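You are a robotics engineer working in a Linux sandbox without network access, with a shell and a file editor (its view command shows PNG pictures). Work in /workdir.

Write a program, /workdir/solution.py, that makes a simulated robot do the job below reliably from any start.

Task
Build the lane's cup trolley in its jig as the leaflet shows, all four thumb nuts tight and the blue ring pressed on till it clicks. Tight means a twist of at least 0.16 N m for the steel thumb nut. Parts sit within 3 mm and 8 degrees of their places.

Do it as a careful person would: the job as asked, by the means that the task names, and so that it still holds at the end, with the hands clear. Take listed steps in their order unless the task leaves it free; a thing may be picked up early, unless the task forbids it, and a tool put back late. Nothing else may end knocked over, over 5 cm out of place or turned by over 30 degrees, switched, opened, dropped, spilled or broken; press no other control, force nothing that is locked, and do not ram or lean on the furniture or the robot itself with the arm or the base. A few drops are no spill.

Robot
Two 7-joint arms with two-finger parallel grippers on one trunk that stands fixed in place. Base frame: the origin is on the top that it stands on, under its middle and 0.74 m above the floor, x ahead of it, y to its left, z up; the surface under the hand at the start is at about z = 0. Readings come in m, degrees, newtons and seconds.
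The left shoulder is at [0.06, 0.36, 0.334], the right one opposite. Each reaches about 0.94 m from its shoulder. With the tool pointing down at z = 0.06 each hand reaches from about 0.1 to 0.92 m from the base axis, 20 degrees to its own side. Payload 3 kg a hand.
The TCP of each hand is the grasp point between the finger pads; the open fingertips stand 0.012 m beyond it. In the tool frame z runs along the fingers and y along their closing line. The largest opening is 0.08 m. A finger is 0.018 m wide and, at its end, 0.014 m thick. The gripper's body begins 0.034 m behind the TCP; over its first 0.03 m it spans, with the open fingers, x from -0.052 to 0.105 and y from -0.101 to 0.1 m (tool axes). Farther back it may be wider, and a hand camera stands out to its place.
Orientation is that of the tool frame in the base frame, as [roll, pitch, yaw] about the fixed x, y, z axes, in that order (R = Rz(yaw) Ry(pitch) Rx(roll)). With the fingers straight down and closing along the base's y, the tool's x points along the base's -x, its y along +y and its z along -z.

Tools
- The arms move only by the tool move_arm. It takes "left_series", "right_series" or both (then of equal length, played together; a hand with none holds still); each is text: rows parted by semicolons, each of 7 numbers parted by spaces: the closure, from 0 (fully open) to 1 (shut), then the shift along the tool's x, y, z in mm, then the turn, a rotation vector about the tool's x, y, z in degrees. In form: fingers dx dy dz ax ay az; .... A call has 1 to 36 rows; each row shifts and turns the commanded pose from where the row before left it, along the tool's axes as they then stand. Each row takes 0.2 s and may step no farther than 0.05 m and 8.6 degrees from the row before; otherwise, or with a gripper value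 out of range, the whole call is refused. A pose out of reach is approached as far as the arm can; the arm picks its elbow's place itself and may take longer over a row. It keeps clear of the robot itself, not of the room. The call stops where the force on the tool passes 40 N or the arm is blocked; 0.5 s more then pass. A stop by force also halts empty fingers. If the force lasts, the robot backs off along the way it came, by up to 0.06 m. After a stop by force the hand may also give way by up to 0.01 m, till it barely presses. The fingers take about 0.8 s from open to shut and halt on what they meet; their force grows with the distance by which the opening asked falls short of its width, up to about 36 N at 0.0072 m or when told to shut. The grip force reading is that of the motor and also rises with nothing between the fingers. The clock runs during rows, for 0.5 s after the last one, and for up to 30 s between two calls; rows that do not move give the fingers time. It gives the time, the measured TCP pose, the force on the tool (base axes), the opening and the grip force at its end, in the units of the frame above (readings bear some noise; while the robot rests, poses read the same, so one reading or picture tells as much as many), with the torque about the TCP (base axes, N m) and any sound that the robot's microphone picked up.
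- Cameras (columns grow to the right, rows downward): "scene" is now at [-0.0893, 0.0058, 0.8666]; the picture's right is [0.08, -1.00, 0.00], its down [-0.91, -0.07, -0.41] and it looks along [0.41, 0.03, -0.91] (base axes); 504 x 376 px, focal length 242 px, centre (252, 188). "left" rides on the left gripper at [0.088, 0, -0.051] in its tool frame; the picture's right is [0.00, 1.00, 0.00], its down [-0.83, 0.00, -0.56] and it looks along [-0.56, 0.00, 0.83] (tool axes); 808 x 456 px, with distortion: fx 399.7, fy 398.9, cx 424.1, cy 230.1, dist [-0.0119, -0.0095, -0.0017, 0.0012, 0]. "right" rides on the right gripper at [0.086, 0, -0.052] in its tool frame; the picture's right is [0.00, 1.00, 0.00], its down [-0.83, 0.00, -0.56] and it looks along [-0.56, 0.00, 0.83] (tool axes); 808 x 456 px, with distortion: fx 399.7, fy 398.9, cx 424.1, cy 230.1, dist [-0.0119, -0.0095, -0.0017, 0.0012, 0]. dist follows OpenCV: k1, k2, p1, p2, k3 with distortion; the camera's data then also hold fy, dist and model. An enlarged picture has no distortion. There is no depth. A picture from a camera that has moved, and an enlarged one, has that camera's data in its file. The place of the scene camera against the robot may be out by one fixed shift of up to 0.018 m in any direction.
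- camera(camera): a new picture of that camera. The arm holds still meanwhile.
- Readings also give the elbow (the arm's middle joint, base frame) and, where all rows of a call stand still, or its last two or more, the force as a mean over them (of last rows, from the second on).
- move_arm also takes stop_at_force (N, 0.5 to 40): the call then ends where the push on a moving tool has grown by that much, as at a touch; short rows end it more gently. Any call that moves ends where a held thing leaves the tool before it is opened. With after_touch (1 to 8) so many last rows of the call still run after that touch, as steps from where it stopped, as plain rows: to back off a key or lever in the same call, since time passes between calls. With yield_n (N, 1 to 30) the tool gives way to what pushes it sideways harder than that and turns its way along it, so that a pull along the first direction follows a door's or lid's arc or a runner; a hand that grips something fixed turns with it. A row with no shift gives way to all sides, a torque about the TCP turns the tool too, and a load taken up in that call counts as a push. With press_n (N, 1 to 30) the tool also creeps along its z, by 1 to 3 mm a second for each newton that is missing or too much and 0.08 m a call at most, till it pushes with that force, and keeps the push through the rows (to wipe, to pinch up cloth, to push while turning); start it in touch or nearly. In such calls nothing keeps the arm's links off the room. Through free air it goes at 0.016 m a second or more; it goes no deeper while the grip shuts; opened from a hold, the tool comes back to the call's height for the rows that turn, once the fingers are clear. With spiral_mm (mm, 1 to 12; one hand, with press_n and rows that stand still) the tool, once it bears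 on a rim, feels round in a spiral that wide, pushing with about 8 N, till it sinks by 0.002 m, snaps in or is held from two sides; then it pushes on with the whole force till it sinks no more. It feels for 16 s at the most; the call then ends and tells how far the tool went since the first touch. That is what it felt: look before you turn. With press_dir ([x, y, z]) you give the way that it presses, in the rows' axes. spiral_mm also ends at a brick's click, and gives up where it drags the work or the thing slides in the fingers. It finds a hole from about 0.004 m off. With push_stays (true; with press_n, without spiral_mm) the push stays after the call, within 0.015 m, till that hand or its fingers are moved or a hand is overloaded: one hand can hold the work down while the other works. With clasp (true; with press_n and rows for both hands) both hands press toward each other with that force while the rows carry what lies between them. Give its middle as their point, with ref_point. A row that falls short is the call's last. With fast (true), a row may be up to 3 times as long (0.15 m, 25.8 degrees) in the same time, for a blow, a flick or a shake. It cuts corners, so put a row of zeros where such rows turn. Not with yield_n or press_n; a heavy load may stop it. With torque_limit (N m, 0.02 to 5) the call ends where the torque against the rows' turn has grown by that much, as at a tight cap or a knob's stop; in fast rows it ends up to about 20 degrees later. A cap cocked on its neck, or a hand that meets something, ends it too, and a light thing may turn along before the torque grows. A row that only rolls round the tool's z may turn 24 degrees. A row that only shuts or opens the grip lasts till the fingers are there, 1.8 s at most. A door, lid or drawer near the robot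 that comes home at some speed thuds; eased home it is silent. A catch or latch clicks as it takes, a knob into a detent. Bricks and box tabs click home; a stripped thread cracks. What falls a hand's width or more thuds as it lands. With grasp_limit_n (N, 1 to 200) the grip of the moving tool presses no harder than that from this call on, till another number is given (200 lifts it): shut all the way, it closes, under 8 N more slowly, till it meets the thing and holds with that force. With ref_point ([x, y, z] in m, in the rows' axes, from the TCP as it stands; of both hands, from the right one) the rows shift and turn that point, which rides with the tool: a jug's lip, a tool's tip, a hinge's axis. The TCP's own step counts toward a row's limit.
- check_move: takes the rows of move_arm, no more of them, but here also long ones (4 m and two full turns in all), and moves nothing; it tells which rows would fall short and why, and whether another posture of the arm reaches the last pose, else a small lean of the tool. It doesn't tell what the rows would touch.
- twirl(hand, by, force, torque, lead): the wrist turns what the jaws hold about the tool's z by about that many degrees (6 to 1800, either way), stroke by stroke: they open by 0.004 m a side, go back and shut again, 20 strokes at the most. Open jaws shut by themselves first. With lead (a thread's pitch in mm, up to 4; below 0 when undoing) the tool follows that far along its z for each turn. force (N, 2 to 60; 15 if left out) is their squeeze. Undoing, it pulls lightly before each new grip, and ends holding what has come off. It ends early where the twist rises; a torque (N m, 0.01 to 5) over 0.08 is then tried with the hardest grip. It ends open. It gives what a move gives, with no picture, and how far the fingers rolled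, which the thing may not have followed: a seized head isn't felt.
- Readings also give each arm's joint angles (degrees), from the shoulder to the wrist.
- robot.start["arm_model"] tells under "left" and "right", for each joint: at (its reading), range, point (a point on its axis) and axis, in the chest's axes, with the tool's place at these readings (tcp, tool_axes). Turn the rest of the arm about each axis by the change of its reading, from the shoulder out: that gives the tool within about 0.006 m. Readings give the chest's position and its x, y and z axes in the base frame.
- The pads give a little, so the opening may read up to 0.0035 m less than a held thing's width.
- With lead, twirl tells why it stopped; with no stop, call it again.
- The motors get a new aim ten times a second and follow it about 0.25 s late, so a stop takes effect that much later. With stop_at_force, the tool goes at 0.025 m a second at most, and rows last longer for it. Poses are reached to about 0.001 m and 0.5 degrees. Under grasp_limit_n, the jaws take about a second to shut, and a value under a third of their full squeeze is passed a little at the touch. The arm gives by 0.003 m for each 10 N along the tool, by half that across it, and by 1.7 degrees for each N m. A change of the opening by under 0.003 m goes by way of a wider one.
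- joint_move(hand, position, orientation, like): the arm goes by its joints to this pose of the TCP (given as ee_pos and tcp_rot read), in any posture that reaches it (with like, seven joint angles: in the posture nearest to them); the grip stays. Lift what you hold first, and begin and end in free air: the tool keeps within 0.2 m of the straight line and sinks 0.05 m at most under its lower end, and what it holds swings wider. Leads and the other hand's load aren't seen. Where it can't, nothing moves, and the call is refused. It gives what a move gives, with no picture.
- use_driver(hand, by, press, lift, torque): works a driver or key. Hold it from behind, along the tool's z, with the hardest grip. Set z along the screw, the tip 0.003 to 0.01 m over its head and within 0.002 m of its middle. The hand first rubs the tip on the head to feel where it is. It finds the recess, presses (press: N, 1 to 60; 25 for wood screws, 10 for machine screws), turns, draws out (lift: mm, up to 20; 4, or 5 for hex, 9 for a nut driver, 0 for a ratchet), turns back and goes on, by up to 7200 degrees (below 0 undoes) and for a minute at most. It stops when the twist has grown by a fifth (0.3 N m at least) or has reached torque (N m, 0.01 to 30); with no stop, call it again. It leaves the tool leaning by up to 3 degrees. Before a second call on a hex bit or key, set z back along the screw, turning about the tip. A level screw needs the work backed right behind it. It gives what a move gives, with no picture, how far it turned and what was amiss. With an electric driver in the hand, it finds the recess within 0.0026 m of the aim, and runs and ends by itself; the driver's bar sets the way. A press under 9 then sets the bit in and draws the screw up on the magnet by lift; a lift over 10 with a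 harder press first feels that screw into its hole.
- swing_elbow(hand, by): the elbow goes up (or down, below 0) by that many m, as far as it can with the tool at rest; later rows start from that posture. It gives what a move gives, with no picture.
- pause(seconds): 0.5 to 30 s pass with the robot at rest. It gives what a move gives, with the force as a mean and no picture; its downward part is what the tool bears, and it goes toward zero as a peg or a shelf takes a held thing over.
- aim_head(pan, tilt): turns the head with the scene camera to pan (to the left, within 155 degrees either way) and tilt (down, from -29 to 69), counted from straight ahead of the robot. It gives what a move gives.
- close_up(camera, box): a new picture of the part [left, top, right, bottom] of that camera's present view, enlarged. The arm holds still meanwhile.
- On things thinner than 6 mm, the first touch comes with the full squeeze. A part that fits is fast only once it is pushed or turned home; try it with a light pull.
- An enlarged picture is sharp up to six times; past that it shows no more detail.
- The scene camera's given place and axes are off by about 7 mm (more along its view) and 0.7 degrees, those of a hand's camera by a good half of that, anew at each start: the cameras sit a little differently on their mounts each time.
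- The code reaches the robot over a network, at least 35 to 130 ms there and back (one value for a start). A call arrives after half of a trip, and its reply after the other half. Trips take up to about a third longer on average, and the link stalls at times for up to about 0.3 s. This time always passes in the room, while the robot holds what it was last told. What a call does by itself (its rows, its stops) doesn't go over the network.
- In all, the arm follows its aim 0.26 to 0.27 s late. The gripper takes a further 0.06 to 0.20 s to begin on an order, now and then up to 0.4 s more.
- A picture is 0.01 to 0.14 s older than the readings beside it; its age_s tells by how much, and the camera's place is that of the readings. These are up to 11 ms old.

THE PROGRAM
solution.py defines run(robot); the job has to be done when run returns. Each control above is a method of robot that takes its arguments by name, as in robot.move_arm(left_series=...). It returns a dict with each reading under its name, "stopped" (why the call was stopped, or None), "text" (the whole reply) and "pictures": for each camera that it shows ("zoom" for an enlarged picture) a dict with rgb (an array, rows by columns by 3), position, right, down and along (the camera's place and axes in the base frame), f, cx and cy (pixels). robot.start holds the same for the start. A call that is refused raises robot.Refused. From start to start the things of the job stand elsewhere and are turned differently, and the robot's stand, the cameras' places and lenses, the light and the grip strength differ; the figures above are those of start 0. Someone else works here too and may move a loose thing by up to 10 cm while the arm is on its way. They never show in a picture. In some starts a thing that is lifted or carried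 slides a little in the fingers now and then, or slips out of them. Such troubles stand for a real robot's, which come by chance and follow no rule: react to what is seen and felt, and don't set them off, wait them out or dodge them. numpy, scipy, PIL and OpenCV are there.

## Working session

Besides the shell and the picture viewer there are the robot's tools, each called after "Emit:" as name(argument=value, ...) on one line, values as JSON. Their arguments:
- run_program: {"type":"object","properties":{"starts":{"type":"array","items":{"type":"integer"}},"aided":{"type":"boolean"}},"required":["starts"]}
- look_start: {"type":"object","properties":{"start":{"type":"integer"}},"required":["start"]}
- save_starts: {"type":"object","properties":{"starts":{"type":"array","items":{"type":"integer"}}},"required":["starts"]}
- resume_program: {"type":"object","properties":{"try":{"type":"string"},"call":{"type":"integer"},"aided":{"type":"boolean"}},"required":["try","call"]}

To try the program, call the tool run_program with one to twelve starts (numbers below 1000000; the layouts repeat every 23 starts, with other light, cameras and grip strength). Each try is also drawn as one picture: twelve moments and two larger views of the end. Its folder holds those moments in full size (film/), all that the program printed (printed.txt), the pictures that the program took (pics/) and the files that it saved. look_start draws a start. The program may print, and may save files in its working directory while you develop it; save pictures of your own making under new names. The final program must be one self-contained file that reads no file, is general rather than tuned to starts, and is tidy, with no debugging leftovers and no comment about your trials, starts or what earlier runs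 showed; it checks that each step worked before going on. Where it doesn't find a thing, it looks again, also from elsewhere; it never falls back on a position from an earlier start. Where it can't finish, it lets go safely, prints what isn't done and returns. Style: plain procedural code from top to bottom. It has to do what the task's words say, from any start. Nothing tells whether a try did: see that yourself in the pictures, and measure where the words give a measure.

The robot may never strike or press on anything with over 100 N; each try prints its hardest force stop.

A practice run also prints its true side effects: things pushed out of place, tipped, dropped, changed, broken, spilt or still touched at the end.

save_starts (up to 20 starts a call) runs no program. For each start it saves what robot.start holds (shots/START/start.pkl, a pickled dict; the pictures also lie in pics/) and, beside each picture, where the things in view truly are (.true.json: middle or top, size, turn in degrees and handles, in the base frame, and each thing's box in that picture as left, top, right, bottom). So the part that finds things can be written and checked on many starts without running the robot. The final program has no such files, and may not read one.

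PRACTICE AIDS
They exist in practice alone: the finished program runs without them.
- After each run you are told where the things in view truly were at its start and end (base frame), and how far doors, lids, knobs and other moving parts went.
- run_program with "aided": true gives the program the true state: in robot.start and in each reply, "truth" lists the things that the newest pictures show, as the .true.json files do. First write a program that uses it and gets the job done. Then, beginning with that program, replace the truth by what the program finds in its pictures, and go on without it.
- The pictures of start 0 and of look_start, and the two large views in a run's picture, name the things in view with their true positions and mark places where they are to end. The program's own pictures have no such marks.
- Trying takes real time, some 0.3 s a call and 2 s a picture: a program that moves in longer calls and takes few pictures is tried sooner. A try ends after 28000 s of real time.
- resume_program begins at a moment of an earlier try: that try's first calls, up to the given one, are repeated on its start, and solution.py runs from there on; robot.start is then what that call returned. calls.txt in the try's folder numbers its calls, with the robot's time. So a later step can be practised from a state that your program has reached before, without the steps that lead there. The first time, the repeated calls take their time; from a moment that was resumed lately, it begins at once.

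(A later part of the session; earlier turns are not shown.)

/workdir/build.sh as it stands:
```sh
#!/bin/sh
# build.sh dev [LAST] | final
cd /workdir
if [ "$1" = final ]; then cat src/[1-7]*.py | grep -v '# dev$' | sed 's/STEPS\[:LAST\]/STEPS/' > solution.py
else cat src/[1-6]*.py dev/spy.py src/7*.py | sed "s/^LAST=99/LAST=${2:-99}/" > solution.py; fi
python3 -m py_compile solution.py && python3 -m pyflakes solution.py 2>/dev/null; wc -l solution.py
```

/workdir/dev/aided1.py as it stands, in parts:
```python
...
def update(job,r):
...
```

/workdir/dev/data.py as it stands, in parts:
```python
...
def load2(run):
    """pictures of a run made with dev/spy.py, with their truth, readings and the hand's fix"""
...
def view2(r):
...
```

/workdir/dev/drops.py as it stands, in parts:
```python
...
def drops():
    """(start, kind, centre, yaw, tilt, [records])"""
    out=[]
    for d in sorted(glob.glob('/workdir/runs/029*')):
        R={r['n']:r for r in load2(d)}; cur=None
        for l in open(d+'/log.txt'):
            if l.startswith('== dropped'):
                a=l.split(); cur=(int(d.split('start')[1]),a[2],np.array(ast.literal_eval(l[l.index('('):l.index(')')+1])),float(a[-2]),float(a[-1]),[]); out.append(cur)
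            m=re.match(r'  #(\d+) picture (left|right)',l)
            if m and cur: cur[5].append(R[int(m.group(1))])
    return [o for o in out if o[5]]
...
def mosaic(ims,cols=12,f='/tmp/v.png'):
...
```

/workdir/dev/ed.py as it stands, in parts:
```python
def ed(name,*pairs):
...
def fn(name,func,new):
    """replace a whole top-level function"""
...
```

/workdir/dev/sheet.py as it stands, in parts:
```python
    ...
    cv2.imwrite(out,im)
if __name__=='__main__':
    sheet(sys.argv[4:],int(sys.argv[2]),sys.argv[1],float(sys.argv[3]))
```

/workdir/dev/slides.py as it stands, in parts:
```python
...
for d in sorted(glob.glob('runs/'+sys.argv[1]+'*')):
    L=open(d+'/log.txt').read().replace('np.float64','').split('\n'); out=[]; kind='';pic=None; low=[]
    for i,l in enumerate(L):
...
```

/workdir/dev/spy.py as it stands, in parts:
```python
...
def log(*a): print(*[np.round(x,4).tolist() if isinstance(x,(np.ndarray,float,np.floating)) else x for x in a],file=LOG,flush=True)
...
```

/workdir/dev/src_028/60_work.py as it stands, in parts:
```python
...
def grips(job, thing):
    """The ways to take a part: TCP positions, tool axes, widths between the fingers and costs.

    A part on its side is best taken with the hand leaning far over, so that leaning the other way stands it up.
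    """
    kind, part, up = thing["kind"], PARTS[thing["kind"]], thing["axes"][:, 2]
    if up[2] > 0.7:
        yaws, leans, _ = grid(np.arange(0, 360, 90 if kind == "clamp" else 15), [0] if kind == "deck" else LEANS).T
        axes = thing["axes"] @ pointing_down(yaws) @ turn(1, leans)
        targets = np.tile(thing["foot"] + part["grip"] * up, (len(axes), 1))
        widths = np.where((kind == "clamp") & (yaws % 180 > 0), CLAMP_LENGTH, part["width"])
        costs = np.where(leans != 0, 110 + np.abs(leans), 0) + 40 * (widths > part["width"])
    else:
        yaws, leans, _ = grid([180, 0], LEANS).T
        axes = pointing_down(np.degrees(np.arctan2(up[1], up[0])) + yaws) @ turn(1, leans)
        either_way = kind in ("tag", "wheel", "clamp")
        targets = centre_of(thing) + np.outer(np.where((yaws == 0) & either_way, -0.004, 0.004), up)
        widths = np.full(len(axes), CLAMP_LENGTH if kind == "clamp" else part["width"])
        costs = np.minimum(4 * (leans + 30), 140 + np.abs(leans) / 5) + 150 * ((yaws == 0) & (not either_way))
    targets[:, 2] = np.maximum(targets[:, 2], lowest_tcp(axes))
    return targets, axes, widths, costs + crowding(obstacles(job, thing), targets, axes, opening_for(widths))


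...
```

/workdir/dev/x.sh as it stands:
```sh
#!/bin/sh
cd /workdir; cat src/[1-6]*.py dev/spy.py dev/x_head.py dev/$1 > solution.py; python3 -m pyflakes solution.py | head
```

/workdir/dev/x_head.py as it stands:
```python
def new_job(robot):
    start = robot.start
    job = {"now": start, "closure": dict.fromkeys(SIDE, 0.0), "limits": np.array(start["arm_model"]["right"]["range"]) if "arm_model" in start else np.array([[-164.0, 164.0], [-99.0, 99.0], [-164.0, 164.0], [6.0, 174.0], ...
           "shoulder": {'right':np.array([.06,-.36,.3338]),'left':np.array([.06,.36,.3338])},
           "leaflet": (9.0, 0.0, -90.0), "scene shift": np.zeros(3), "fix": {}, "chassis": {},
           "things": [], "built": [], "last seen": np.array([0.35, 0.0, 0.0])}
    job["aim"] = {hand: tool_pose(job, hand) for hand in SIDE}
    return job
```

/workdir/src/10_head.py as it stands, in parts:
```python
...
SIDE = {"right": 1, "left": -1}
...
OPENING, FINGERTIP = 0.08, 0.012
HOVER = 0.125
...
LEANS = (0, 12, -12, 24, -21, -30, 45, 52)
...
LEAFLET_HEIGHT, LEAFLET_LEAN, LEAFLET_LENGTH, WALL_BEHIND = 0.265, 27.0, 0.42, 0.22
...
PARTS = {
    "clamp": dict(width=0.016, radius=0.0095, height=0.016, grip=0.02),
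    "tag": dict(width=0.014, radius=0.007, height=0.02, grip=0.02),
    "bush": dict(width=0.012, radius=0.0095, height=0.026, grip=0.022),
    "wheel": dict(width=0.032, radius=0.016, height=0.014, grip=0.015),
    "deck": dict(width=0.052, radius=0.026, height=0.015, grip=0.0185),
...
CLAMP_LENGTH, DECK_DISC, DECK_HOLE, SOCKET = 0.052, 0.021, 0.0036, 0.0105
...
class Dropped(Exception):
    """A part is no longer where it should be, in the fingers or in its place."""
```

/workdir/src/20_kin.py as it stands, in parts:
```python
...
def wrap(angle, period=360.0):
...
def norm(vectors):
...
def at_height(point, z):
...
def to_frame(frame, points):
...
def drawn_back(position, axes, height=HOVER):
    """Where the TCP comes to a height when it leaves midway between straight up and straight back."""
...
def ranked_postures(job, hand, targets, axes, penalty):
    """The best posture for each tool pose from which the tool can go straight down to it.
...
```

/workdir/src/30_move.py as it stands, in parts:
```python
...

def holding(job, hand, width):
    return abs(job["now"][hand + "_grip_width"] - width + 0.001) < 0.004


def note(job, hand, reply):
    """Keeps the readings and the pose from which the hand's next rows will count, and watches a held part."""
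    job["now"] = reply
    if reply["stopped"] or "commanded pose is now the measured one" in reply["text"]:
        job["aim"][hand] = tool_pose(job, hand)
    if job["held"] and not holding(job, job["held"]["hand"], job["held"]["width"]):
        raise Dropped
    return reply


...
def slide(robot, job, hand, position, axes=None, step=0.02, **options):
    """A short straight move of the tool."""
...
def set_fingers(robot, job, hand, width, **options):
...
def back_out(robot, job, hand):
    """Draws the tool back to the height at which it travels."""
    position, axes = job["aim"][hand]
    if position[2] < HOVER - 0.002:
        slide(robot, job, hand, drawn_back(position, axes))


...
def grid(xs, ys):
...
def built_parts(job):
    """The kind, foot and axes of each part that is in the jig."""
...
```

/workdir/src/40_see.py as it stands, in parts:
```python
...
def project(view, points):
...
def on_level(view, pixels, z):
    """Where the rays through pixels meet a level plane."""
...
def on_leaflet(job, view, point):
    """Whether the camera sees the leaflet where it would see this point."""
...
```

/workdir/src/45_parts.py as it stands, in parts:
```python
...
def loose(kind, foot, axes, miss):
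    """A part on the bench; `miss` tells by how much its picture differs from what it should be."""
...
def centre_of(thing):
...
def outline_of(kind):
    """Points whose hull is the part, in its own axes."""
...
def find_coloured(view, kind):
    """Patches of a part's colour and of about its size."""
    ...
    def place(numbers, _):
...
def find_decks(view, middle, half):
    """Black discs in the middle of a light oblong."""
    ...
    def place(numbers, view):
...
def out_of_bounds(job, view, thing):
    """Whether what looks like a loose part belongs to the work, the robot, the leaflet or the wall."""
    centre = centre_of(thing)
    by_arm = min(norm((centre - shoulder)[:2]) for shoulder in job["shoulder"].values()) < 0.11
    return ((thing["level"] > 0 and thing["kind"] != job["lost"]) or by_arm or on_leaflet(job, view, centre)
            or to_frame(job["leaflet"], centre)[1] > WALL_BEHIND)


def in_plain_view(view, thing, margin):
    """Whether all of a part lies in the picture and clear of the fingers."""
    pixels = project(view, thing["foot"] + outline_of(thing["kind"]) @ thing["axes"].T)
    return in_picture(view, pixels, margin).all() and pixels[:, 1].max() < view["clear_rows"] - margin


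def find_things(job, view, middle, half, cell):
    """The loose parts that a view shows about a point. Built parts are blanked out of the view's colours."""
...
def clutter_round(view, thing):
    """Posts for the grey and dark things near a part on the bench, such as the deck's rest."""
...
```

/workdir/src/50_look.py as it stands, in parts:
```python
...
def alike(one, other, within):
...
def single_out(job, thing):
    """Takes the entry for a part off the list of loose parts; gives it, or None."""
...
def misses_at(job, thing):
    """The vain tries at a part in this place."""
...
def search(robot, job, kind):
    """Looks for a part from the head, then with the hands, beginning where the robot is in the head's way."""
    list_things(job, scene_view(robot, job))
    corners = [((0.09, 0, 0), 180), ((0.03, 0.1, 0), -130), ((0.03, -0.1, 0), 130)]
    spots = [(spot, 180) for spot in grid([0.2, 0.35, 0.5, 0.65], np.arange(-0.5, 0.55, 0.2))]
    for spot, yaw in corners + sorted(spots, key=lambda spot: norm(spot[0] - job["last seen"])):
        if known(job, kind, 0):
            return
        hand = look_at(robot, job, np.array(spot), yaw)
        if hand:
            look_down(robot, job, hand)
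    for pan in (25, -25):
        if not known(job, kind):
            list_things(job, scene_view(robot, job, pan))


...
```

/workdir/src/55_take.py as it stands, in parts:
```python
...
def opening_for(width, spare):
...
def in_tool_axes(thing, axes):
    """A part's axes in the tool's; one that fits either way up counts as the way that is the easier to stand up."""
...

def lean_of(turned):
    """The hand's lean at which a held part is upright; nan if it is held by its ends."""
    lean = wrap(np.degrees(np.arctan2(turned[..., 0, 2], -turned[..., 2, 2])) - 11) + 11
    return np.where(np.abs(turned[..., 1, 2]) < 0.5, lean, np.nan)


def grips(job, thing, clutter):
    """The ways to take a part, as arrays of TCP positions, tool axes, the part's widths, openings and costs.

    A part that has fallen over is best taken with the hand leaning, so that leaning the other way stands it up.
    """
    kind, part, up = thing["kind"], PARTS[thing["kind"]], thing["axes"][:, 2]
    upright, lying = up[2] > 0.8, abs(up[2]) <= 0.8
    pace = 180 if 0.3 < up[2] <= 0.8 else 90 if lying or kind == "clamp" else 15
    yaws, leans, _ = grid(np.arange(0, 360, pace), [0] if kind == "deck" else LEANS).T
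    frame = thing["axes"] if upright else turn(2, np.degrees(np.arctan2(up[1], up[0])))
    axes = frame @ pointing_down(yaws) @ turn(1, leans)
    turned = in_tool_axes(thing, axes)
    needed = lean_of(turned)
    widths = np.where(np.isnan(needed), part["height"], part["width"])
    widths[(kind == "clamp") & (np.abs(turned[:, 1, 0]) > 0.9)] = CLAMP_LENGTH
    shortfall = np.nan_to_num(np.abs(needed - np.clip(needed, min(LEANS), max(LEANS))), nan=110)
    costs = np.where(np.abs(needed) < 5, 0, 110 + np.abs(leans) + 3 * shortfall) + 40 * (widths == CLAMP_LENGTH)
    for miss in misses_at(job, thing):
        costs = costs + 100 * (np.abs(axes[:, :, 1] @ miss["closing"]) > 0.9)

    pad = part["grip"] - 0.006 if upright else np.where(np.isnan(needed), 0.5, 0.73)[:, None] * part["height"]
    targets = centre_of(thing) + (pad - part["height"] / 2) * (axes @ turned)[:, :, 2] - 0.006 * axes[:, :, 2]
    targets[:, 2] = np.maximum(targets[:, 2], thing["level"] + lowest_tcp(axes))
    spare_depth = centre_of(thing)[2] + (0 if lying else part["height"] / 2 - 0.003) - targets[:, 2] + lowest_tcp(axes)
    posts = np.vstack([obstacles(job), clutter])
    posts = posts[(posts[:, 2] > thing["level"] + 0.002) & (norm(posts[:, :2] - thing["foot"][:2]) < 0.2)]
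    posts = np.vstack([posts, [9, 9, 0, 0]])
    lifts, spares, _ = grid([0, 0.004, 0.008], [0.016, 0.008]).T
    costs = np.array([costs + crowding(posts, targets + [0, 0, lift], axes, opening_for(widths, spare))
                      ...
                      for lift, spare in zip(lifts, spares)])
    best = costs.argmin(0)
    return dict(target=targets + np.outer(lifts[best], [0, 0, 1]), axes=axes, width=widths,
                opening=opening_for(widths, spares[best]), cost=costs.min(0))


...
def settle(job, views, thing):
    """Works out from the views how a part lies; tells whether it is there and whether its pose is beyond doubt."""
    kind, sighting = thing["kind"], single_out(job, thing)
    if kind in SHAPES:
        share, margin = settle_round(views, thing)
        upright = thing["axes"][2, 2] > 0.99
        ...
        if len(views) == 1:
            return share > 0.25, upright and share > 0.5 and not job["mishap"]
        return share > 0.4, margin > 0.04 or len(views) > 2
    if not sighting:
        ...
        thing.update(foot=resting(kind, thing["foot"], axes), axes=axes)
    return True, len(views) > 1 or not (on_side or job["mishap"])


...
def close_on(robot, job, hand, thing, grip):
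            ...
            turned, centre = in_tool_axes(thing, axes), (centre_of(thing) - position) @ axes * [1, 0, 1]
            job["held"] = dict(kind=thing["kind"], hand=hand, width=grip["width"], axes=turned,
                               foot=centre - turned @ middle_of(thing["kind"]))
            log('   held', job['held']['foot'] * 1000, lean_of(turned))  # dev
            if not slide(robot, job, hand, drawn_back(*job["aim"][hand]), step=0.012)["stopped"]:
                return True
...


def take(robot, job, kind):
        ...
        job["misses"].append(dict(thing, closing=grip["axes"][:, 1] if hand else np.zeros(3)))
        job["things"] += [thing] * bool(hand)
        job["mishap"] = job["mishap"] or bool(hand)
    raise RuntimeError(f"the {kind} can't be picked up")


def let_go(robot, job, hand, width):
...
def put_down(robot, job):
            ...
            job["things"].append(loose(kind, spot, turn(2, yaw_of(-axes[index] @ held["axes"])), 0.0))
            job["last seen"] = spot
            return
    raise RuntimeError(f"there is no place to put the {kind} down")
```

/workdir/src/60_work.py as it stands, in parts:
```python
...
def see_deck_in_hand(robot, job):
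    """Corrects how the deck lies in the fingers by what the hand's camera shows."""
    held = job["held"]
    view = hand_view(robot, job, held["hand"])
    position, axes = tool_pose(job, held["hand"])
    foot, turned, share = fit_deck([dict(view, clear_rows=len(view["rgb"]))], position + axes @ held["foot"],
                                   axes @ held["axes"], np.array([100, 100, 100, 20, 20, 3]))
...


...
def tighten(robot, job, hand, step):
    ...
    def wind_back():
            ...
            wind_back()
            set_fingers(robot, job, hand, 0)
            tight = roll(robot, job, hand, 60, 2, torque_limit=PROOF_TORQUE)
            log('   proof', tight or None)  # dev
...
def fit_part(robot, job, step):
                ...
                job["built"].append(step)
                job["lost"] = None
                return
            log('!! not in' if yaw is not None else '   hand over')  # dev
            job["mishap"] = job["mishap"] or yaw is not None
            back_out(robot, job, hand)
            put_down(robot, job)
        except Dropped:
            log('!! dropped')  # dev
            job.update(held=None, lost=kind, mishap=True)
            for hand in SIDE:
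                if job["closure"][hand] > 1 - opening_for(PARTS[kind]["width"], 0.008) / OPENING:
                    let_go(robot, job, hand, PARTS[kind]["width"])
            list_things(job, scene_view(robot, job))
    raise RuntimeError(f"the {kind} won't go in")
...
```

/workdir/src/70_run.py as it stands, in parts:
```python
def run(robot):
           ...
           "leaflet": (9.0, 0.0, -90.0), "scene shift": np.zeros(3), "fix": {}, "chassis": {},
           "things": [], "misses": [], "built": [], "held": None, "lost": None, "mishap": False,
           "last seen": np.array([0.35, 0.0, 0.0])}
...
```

```bash
cd /workdir; cat > /tmp/e.py <<'E'
exec(open('dev/ed.py').read())
ed('10','''"""A part is no longer where it should be, in the fingers or in its place."""''','''"""A part is no longer in the fingers or in its place; the argument is the hand that had it."""''')
ed('30','''def holding(job, hand, width):
    return abs(job["now"][hand + "_grip_width"] - width + 0.001) < 0.004


''','',
'''    if job["held"] and not holding(job, job["held"]["hand"], job["held"]["width"]):
        raise Dropped
''','''    held = job["held"]
    if held and reply[held["hand"] + "_grip_width"] < held["width"] - 0.006:
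        raise Dropped(held["hand"])
''',
'''    """Draws the tool back to the height at which it travels."""
    position, axes = job["aim"][hand]
    if position[2] < HOVER - 0.002:
        slide(robot, job, hand, drawn_back(position, axes))''','''    """Draws the tool back to the height at which it travels; tells whether it got there."""
    position, axes = job["aim"][hand]
    return position[2] > HOVER - 0.002 or not slide(robot, job, hand, drawn_back(position, axes))["stopped"]''')
ed('45','''    return ((thing["level"] > 0 and thing["kind"] != job["lost"]) or by_arm or on_leaflet(job, view, centre)
            or to_frame(job["leaflet"], centre)[1] > WALL_BEHIND)''','''    built = any(kind == thing["kind"] and norm((foot - centre)[:2]) < 0.016 for kind, foot, _ in built_parts(job))
    return (built or (thing["level"] > 0 and thing["kind"] not in job["upset"]) or by_arm
            or on_leaflet(job, view, centre) or to_frame(job["leaflet"], centre)[1] > WALL_BEHIND)''')
ed('55','''    kind, sighting = thing["kind"], single_out(job, thing)
''','''    kind, sighting = thing["kind"], single_out(job, thing)
    undisturbed = kind not in job["upset"] and not misses_at(job, thing)
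''','and share > 0.5 and not job["mishap"]','and share > 0.5 and undisturbed',
'len(views) > 1 or not (on_side or job["mishap"])','len(views) > 1 or (undisturbed and not on_side)',
'''        set_fingers(robot, job, hand, 0)
        if holding(job, hand, grip["width"]):''','''        if abs(set_fingers(robot, job, hand, 0) - grip["width"] + 0.001) < 0.004:''',
'''if not slide(robot, job, hand, drawn_back(*job["aim"][hand]), step=0.012)["stopped"]:''','if back_out(robot, job, hand):',
'''        job["things"] += [thing] * bool(hand)
        job["mishap"] = job["mishap"] or bool(hand)
''','''        if hand:
            job["things"].append(thing)
''',
'''            job["last seen"] = spot
''','''            job["last seen"] = spot
            if not abs(lean_of(held["axes"]) - lean) < 1:
                job["upset"].add(kind)
''')
ed('60','''            raise Dropped
        wind_back()''','''            raise Dropped(hand)
        wind_back()''','''                    raise Dropped
''','''                    raise Dropped(hand)
''','''                job["lost"] = None
''','','''            job["mishap"] = job["mishap"] or yaw is not None
''','''            if yaw is not None:
                job["upset"].add(kind)
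''','''        except Dropped:
''','''        except Dropped as drop:
''','''            job.update(held=None, lost=kind, mishap=True)
            for hand in SIDE:
                if job["closure"][hand] > 1 - opening_for(PARTS[kind]["width"], 0.008) / OPENING:
                    let_go(robot, job, hand, PARTS[kind]["width"])
''','''            job["upset"].add(kind)
            let_go(robot, job, drop.args[0], PARTS[kind]["width"])
''')
ed('70','"lost": None, "mishap": False,','"upset": set(),')
E
python3 /tmp/e.py; sed -i 's/"things": \[\], "built": \[\],/"things": [], "built": [], "misses": [], "held": None, "upset": set(),/' dev/x_head.py; cat dev/plan.py; cat > /tmp/c.py <<'E'
exec(open('dev/drops.py').read())
exec(open('dev/x_head.py').read())
cv2.setNumThreads(1)
import time
def job_of(d):
    R=load2(d); L=open(d+'/log.txt').read().replace('np.float64','')
    w=re.search(r'^work \S+ (.*)',L,re.M).group(1); a=[float(x) for x in re.findall(r'-?\d+\.\d+(?:e-?\d+)?',w)]
    T0=[t for r in R for t in r['T'] if t['kind']=='chassis'][0]; sh=at_height(T0['centre'],0)-at_height(a[:2],0)
    class rb: start=R[-1]['now']
    job=new_job(rb); job.update(jig=(*T0['centre'][:2],a[2]),leaflet=(a[3]+sh[0],a[4]+sh[1],a[5])); job['hands']=sorted(SIDE, key=lambda hand: to_frame(job["leaflet"], job["shoulder"][hand])[1])
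    return job
if __name__=='__main__':
  J={}
  for s,kind,c,yaw,tilt,recs in drops():
    if int(sys.argv[1])!=s%2 or (tilt<20 and kind not in('clamp','deck','ring')): continue
    job=J.get(s) or J.setdefault(s,job_of(f'runs/029_start{s}')); job['things']=[]; job['upset']={kind}
    thing=loose(kind,at_height(c,0)+[.003,-.003,0],np.eye(3),0); views=[]; out=[]
    for r in recs:
        v=view2(r); views.append(v); job['things']=find_things(job,v,on_level(v,v['centre'],0),.14,.0005)
        seen=any(alike(t,thing,.02) for t in job['things'])
        there,sure=settle(job,views,thing); out.append(f"{int(seen)}{int(there)}{int(sure)}")
    t0=time.time(); W=grips(job,thing,clutter_round(v,thing)); opts=sorted([o for h in SIDE for o in ranked_postures(job,h,W['target'],W['axes'],W['cost'])],key=lambda o:o[0])
    line=f"{s} {kind} {c[:2].round(2)} t{tilt:.0f} {' '.join(out)} -> t{np.degrees(np.arccos(thing['axes'][2,2])):.0f} e{norm(centre_of(thing)-c)*1000:.1f}"
    if opts:
        i=opts[0][2]; line+=f" cost {W['cost'][i]:.0f}/{opts[0][0]:.0f} lean {np.degrees(np.arcsin(-W['axes'][i][2,0])):.0f} need {lean_of(in_tool_axes(thing,W['axes'][i])):.0f} z{W['target'][i][2]*1000:.1f} o{W['opening'][i]*1000:.0f}"
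    else: line+=f" NONE {np.isfinite(W['cost']).sum()}"
    print(line)
E
(python3 /tmp/c.py 0 > /tmp/c0.txt 2>&1 & python3 /tmp/c.py 1 > /tmp/c1.txt 2>&1; wait); cat /tmp/c0.txt /tmp/c1.txt
```

```text
exec(open('/workdir/dev/data.py').read())
import json,time
LIM=np.array([[-164.0, 164.0], [-99.0, 99.0], [-164.0, 164.0], [6.0, 174.0], [-164.0, 164.0], [-33.0, 179.0], [-209.0, 119.0]])
def layout(n):
    st=pickle.load(open(f'/workdir/shots/{n}/start.pkl','rb'))
    T={}
    for f in glob.glob(f'/workdir/shots/{n}/pics/000_*.true.json'):
        for t in json.load(open(f))['things']: T[tuple(t['centre'])]=dict(t,kind=NAMES[t['name']])
    T=list(T.values())
    L=[t for t in T if t['kind']=='leaflet']; yaw=L[0]['yaw'] if L else -135
    jig=(0.3677,0.1273,-135) if yaw<-90 else (0.3677,-0.1273,-45)
    job=dict(now=st,built=[],jig=jig,limits=LIM,shoulder={'right':np.array([.06,-.36,.334]),'left':np.array([.06,.36,.334])})
    job['leaflet']=(*from_frame((*L[0]['centre'][:2],yaw),[0,-.0965,0])[:2],yaw) if L else (*from_frame(jig,[0,.19,0])[:2],jig[2])
    job['free hand']=min(SIDE,key=lambda h:to_frame(job['leaflet'],job['shoulder'][h])[1])
    job['things']=[dict(kind=t['kind'],foot=at_height(t['centre'],t['centre'][2]-t['size'][2]/2),axes=turn(2,t['yaw']),clutter=np.zeros((0,4)),tries=0) for t in T if t['kind'] in PARTS]
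    job['hands']=[job['free hand'],OTHER[job['free hand']]]; job['now']=dict(st,**{h+'_joint angles':PARK for h in SIDE})
    return st,job
STARTS=[0,1,25]+list(range(3,23))
0 bush [0.15 0.25] t100 110 -> t100 e1.2 cost 470/511 lean 30 need nan z16.4 o42
0 wheel [0.49 0.1 ] t180 110 111 111 -> t0 e1.0 cost 0/25 lean -0 need 0 z15.0 o48
0 clamp [0.6  0.18] t0 110 111 111 -> t0 e0.8 cost 0/12 lean -0 need 0 z20.0 o32
0 deck [ 0.22 -0.27] t0 000 111 111 -> t1 e1.0 cost 40/68 lean 0 need 0 z18.9 o68
0 ring [ 0.39 -0.28] t0 110 -> t0 e0.8 cost 0/43 lean -0 need 0 z19.0 o76
16 bush [0.16 0.21] t100 110 111 111 -> t100 e1.1 cost 318/364 lean -0 need -100 z13.5 o28
16 clamp [ 0.33 -0.24] t90 110 111 111 -> t90 e7.1 cost 394/457 lean 21 need 69 z15.9 o68
16 tag [ 0.38 -0.11] t90 110 111 111 -> t90 e1.3 cost 206/240 lean 21 need 69 z15.9 o30
16 deck [ 0.37 -0.3 ] t0 000 111 000 -> t0 e0.5 cost 40/80 lean -0 need 0 z18.8 o68
16 ring [ 0.15 -0.19] t0 110 111 111 -> t0 e0.9 cost 0/7 lean -0 need 0 z19.0 o76
16 nut [ 0.27 -0.22] t90 110 111 111 -> t90 e1.1 cost 182/243 lean 21 need 69 z16.6 o38
18 wheel [ 0.23 -0.2 ] t180 110 111 111 -> t0 e1.3 cost 5/15 lean -0 need 0 z15.0 o48
18 bush [ 0.23 -0.34] t100 110 111 111 -> t100 e1.3 cost 260/313 lean 12 need 88 z15.1 o20
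18 clamp [0.21 0.05] t0 110 111 111 -> t0 e1.8 cost 8/21 lean -0 need 0 z20.0 o32
18 deck [ 0.26 -0.27] t0 000 000 000 -> t0 e4.3 cost 40/44 lean -0 need 0 z18.5 o68
18 ring [0.18 0.23] t0 110 011 011 -> t0 e0.9 cost 0/35 lean -0 need 0 z19.0 o76
18 nut [ 0.34 -0.31] t180 110 110 111 -> t180 e0.5 cost 466/497 lean 30 need 150 z20.4 o38
20 wheel [0.19 0.04] t180 110 111 111 -> t0 e1.0 cost 0/12 lean -0 need 0 z15.0 o48
20 bush [0.27 0.19] t100 110 111 111 -> t100 e1.1 cost 210/230 lean 21 need 78 z15.9 o28
20 wheel [ 0.3  -0.32] t180 110 111 111 -> t0 e0.3 cost 31/54 lean -0 need 0 z24.0 o48
20 clamp [0.3  0.33] t0 110 111 111 -> t0 e0.2 cost 0/15 lean -0 need 0 z20.0 o32
20 tag [0.54 0.08] t90 110 111 111 -> t90 e1.4 NONE 26
20 deck [ 0.33 -0.27] t0 000 000 111 -> t0 e1.0 cost 40/42 lean -0 need 0 z18.8 o68
20 nut [ 0.18 -0.14] t90 110 111 111 -> t90 e1.3 cost 164/182 lean 30 need 60 z16.4 o38
20 nut [0.22 0.36] t180 110 -> t0 e2.4 cost 0/77 lean -0 need 0 z14.5 o38
20 ring [ 0.25 -0.31] t6 110 111 111 -> t0 e2.2 cost 0/11 lean -0 need 0 z24.0 o76
22 bush [0.57 0.49] t100 110 111 111 -> t100 e1.6 cost 210/229 lean 21 need 78 z15.9 o28
22 wheel [ 0.35 -0.24] t180 110 111 111 -> t0 e0.5 cost 172/219 lean -0 need 0 z15.0 o48
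22 bush [0.72 0.28] t100 110 111 111 -> t100 e1.4 cost 210/231 lean 21 need 78 z15.9 o28
22 clamp [ 0.21 -0.33] t180 110 -> t0 e1.6 cost 0/67 lean -0 need 0 z20.0 o32
22 tag [ 0.24 -0.18] t90 110 111 111 -> t90 e1.1 cost 183/194 lean 21 need 69 z15.9 o30
22 deck [ 0.27 -0.28] t0 000 000 000 -> t0 e4.3 cost 40/45 lean -0 need 0 z18.5 o68
22 ring [ 0.34 -0.32] t7 110 -> t0 e4.0 cost 3/40 lean -0 need 0 z19.0 o76
22 bush [ 0.2  -0.15] t100 110 111 111 -> t100 e1.4 cost 210/232 lean 21 need 78 z15.9 o28
6 wheel [ 0.19 -0.3 ] t180 110 -> t0 e5.5 cost 312/351 lean 30 need -30 z16.4 o48
6 clamp [0.69 0.28] t0 110 111 111 -> t0 e0.6 cost 0/6 lean -0 need 0 z20.0 o32
6 deck [ 0.24 -0.26] t0 111 000 000 -> t1 e0.6 cost 40/46 lean 0 need 0 z19.1 o68
6 ring [ 0.33 -0.31] t5 110 111 111 -> t0 e2.1 cost 0/30 lean -0 need 0 z24.0 o76
6 nut [0.21 0.17] t90 110 111 111 -> t90 e0.8 cost 182/213 lean 21 need 69 z16.6 o38
6 nut [ 0.41 -0.08] t90 110 111 111 -> t90 e1.3 cost 446/495 lean -0 need nan z17.0 o30
15 bush [ 0.18 -0.15] t100 110 111 111 -> t100 e1.3 cost 200/220 lean 30 need 70 z16.4 o28
15 wheel [ 0.28 -0.39] t180 110 111 111 -> t0 e0.4 cost 0/61 lean -0 need 0 z15.0 o48
15 bush [0.42 0.36] t100 110 111 111 -> t100 e1.3 cost 192/239 lean 30 need 70 z16.4 o28
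15 clamp [ 0.32 -0.22] t0 110 111 111 -> t0 e0.7 cost 48/98 lean -0 need 0 z20.0 o68
15 tag [ 0.31 -0.16] t180 110 111 111 -> t0 e0.9 cost 263/322 lean 12 need -12 z27.9 o30
15 nut [ 0.25 -0.28] t180 110 111 111 -> t180 e0.6 cost 453/475 lean 21 need 159 z15.9 o38
15 ring [ 0.32 -0.11] t0 110 111 111 -> t0 e0.7 cost 34/45 lean -0 need 0 z23.0 o76
17 bush [0.11 0.18] t100 110 111 111 -> t100 e1.3 cost 192/216 lean 30 need 70 z16.4 o28
17 clamp [0.28 0.34] t0 110 111 111 -> t0 e0.8 cost 0/22 lean -0 need 0 z20.0 o32
17 tag [0.24 0.21] t90 110 111 111 -> t90 e0.9 cost 190/201 lean 21 need 69 z15.9 o30
17 deck [ 0.25 -0.27] t0 111 000 111 -> t0 e1.0 cost 40/47 lean -0 need 0 z18.6 o68
17 nut [ 0.36 -0.27] t90 110 111 111 -> t90 e2.6 NONE 0
17 nut [ 0.23 -0.37] t90 110 111 -> t90 e0.5 cost 183/238 lean 21 need 69 z16.6 o38
17 ring [ 0.38 -0.31] t0 110 111 111 -> t0 e0.2 cost 0/53 lean -0 need 0 z19.0 o76
19 wheel [ 0.19 -0.11] t180 110 111 111 -> t0 e0.7 cost 0/11 lean -0 need 0 z15.0 o48
19 wheel [ 0.42 -0.24] t180 110 111 -> t0 e0.9 cost 0/55 lean -0 need 0 z15.0 o48
19 tag [ 0.34 -0.34] t90 110 111 111 -> t90 e1.3 cost 246/307 lean -0 need 90 z13.5 o30
19 deck [ 0.22 -0.27] t0 111 111 000 -> t0 e0.7 cost 40/67 lean 0 need 0 z18.9 o68
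19 ring [ 0.38 -0.3 ] t0 110 111 111 -> t0 e1.1 cost 0/21 lean -0 need 0 z19.0 o76
19 nut [ 0.15 -0.24] t90 110 -> t90 e1.7 cost 296/357 lean -52 need -38 z24.0 o38
21 wheel [0.16 0.04] t180 110 111 111 -> t0 e1.8 cost 1/17 lean -0 need 0 z15.0 o48
21 bush [0.54 0.46] t100 110 111 111 -> t100 e1.7 cost 210/231 lean 21 need 78 z15.9 o28
21 bush [0.67 0.23] t100 110 111 111 -> t100 e1.5 cost 192/216 lean 30 need 70 z16.4 o28
21 clamp [0.44 0.23] t0 110 111 111 -> t0 e1.0 cost 0/9 lean -0 need 0 z20.0 o32
21 deck [ 0.36 -0.29] t0 000 111 111 -> t0 e0.4 cost 40/63 lean -0 need 0 z18.8 o68
21 ring [0.33 0.32] t0 110 111 111 -> t0 e0.1 cost 0/11 lean -0 need 0 z19.0 o76
21 bush [ 0.44 -0.01] t100 110 111 111 -> t100 e1.1 cost 440/455 lean -0 need nan z14.1 o42
25 clamp [0.6  0.36] t0 110 111 111 -> t0 e1.2 cost 0/13 lean -0 need 0 z20.0 o32
25 tag [ 0.18 -0.08] t90 110 111 111 -> t90 e0.8 cost 164/179 lean 30 need 60 z16.4 o30
25 deck [ 0.26 -0.27] t0 000 000 111 -> t0 e0.6 cost 40/47 lean 0 need 0 z18.8 o68
25 ring [ 0.17 -0.23] t0 110 111 111 -> t0 e1.0 cost 2/45 lean -0 need 0 z19.0 o76
```

```bash
cd /workdir; grep -n "in_plain_view" dev/src_028/*.py; cat > /tmp/d.py <<'E'
exec(open('/tmp/c.py').read().split("if __name__")[0])
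ims=[]
for s,kind,c,yaw,tilt,recs in drops():
    if (kind=='deck' and s in(18,22,20)) or (kind=='clamp' and s==16):
        job=job_of(f'runs/029_start{s}')
        for r in recs:
            v=view2(r); b=on_level(v,v['centre'],0); im=bgr(v)
            D=list(find_decks(v,b,.14)) if kind=='deck' else list(find_coloured(v,'clamp'))
            for t in D: cv2.polylines(im,[cv2.convexHull(project(v,t['foot']+outline_of(kind)@t['axes'].T).astype(np.int32))],True,(0,0,255),2)
            print(s,kind,[(in_plain_view(v,t,3),bool(out_of_bounds(job,v,t)),(t['foot']-c)[:2].round(4).tolist()) for t in D],round(v['clear_rows']))
            ims.append(cv2.resize(im,(404,228)))
mosaic(ims,3)
E
python3 /tmp/d.py
```

```text
dev/src_028/45_parts.py:168:def in_plain_view(view, thing, margin):
dev/src_028/45_parts.py:182:        if (np.abs(thing["foot"] - middle)[:2].max() < half and in_plain_view(view, thing, 3)
dev/src_028/50_look.py:96:        if same or (norm(old["foot"] - below) < 0.06 and in_plain_view(view, old, 15)):
16 clamp [(np.True_, False, [0.0022, 0.0003])] 325
16 clamp [(np.True_, False, [0.0011, 0.0028])] 322
16 clamp [(np.True_, False, [-0.0045, 0.0022])] 324
18 deck [(np.False_, False, [-0.0003, -0.0033])] 328
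18 deck [(np.False_, False, [-0.0025, 0.0008])] 326
18 deck [(np.False_, False, [-0.0042, -0.0055])] 327
20 deck [] 346
20 deck [(np.False_, False, [0.0003, -0.0002])] 344
20 deck [(np.True_, False, [-0.0001, -0.0044])] 348
22 deck [(np.False_, False, [-0.0018, 0.0019])] 341
22 deck [(np.False_, False, [-0.0018, -0.0032])] 338
22 deck [(np.False_, False, [0.0028, 0.0011])] 340
```

View /tmp/v.png

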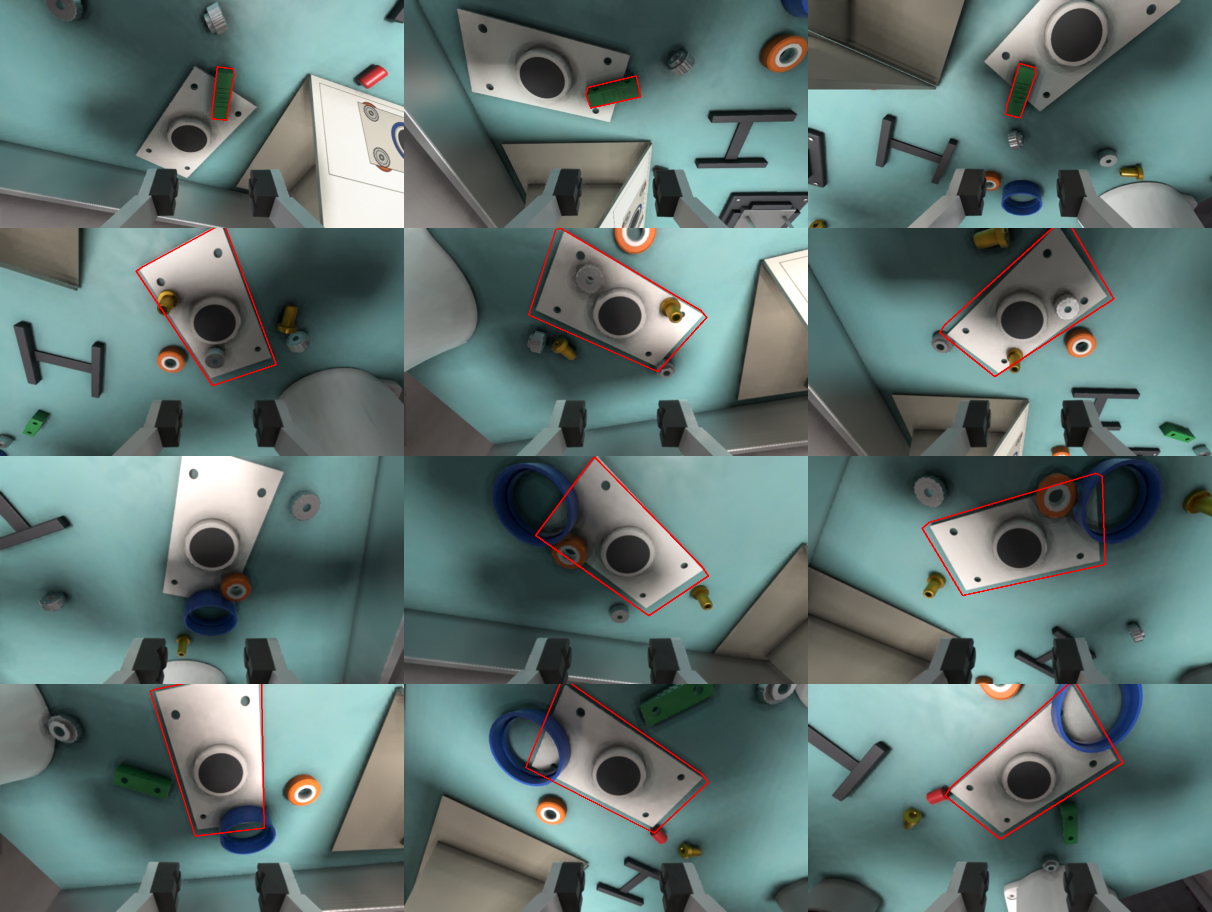

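```bash
cd /workdir; cat > /tmp/e.py <<'E'
exec(open('dev/ed.py').read())
ed('45','''    """Whether all of a part lies in the picture and clear of the fingers."""
    pixels = project(view, thing["foot"] + outline_of(thing["kind"]) @ thing["axes"].T)''','''    """Whether a part, or the middle of a large one, lies in the picture and clear of the fingers."""
    pixels = project(view, thing["foot"] + np.clip(outline_of(thing["kind"]), -0.031, 0.031) @ thing["axes"].T)''')
fn('55','lean_of','''
def lean_of(turned):
    """The hand's lean at which a held part is upright; nan if there is none."""
    lean = wrap(np.degrees(np.arctan2(turned[..., 0, 2], -turned[..., 2, 2])) - 11) + 11
    return np.where(np.abs(turned[..., 1, 2]) < 0.2, lean, np.nan)
''')
ed('55','''    A part that has fallen over is best taken with the hand leaning, so that leaning the other way stands it up.
''','''    A part that has fallen over is best taken with the hand leaning, so that leaning the other way stands it up.
    Where there is no room for that, any grip will do to move it to a better place.
''','''    pace = 180 if 0.3 < up[2] <= 0.8 else 90 if lying or kind == "clamp" else 15
    yaws, leans, _ = grid(np.arange(0, 360, pace), [0] if kind == "deck" else LEANS).T
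''','''    yaws, leans, _ = grid(np.arange(0, 360, 90 if kind == "clamp" else 15), [0] if kind == "deck" else LEANS).T
''','''    widths = np.where(np.isnan(needed), part["height"], part["width"])
    widths[(kind == "clamp") & (np.abs(turned[:, 1, 0]) > 0.9)] = CLAMP_LENGTH
    shortfall = np.nan_to_num(np.abs(needed - np.clip(needed, min(LEANS), max(LEANS))), nan=110)
    costs = np.where(np.abs(needed) < 5, 0, 110 + np.abs(leans) + 3 * shortfall) + 40 * (widths == CLAMP_LENGTH)
''','''    askew = np.isnan(needed)
    widths = np.where(askew | (kind == "clamp"), np.ptp(outline_of(kind) @ turned[:, 1].T, axis=0), part["width"])
    shortfall = np.where(askew, 100, np.abs(needed - np.clip(needed, min(LEANS), max(LEANS))))
    costs = np.where(np.abs(needed) < 5, 0, 110 + np.abs(leans) + 3 * shortfall) + 1000 * (widths - part["width"])
    costs += 100 * askew * np.abs(np.sin(np.radians(2 * yaws)))
''','np.where(np.isnan(needed), 0.5, 0.73)','np.where(askew, 0.5, 0.73)',
'''    return dict(target=targets + np.outer(lifts[best], [0, 0, 1]), axes=axes, width=widths,
                opening=opening_for(widths, spares[best]), cost=costs.min(0))''','''    return dict(target=targets + np.outer(lifts[best], [0, 0, 1]), axes=axes, cost=costs.min(0), widest=widths + 0.003,
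                narrowest=np.where(askew, 0.008, widths - 0.005), opening=opening_for(widths, spares[best]))''',
'''as arrays of TCP positions, tool axes, the part's widths, openings and costs.''','''as arrays: TCP position, tool axes, cost, what the grip may read, the opening before.''',
'''        if abs(set_fingers(robot, job, hand, 0) - grip["width"] + 0.001) < 0.004:''','''        width = set_fingers(robot, job, hand, 0)
        if grip["narrowest"] < width < grip["widest"]:''','width=grip["width"], axes=turned','width=width + 0.001, axes=turned')
E
python3 /tmp/e.py; sed -i 's/(tilt<20 and kind not in(.clamp.,.deck.,.ring.))/(tilt<20 and kind!="deck") or kind=="wheel"/' /tmp/c.py; (python3 /tmp/c.py 0 > /tmp/c0.txt 2>&1 & python3 /tmp/c.py 1 > /tmp/c1.txt 2>&1; wait); cat /tmp/c0.txt /tmp/c1.txt | grep "nan\|NONE\|deck\|Error\|line"
```

```text
0 bush [0.15 0.25] t100 110 -> t100 e1.2 cost 456/497 lean 30 need nan z16.4 o44
0 deck [ 0.22 -0.27] t0 111 111 111 -> t1 e1.0 cost 0/28 lean 0 need 0 z18.9 o68
16 deck [ 0.37 -0.3 ] t0 111 111 111 -> t0 e1.4 cost 0/42 lean 0 need 0 z18.7 o68
18 deck [ 0.26 -0.27] t0 111 111 111 -> t0 e0.8 cost 2/6 lean 0 need 0 z18.6 o68
20 tag [0.54 0.08] t90 110 111 111 -> t90 e1.4 cost 481/544 lean 12 need nan z15.1 o39
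20 deck [ 0.33 -0.27] t0 000 111 111 -> t0 e1.0 cost 0/2 lean -0 need 0 z18.8 o68
22 deck [ 0.27 -0.28] t0 111 111 111 -> t0 e0.6 cost 0/4 lean 0 need 0 z18.7 o68
6 deck [ 0.24 -0.26] t0 111 111 111 -> t0 e0.4 cost 0/7 lean -0 need 0 z18.9 o68
6 nut [ 0.41 -0.08] t90 110 111 111 -> t90 e1.3 cost 408/457 lean -0 need nan z17.0 o30
17 deck [ 0.25 -0.27] t0 111 111 111 -> t0 e1.0 cost 0/7 lean -0 need 0 z18.6 o68
17 nut [ 0.36 -0.27] t90 110 111 111 -> t90 e2.6 NONE 45
19 deck [ 0.22 -0.27] t0 111 111 111 -> t1 e0.3 cost 0/26 lean 0 need 0 z19.2 o68
21 deck [ 0.36 -0.29] t0 111 111 111 -> t0 e0.4 cost 0/23 lean -0 need 0 z18.8 o68
21 bush [ 0.44 -0.01] t100 110 111 111 -> t100 e1.1 cost 426/442 lean -0 need nan z14.1 o44
25 deck [ 0.26 -0.27] t0 111 111 111 -> t0 e0.6 cost 0/7 lean 0 need 0 z18.8 o68
```

```bash
cd /workdir; ./build.sh dev; mkdir -p dev/src_030; cp src/* dev/src_030/
```

```text
1570 solution.py
```

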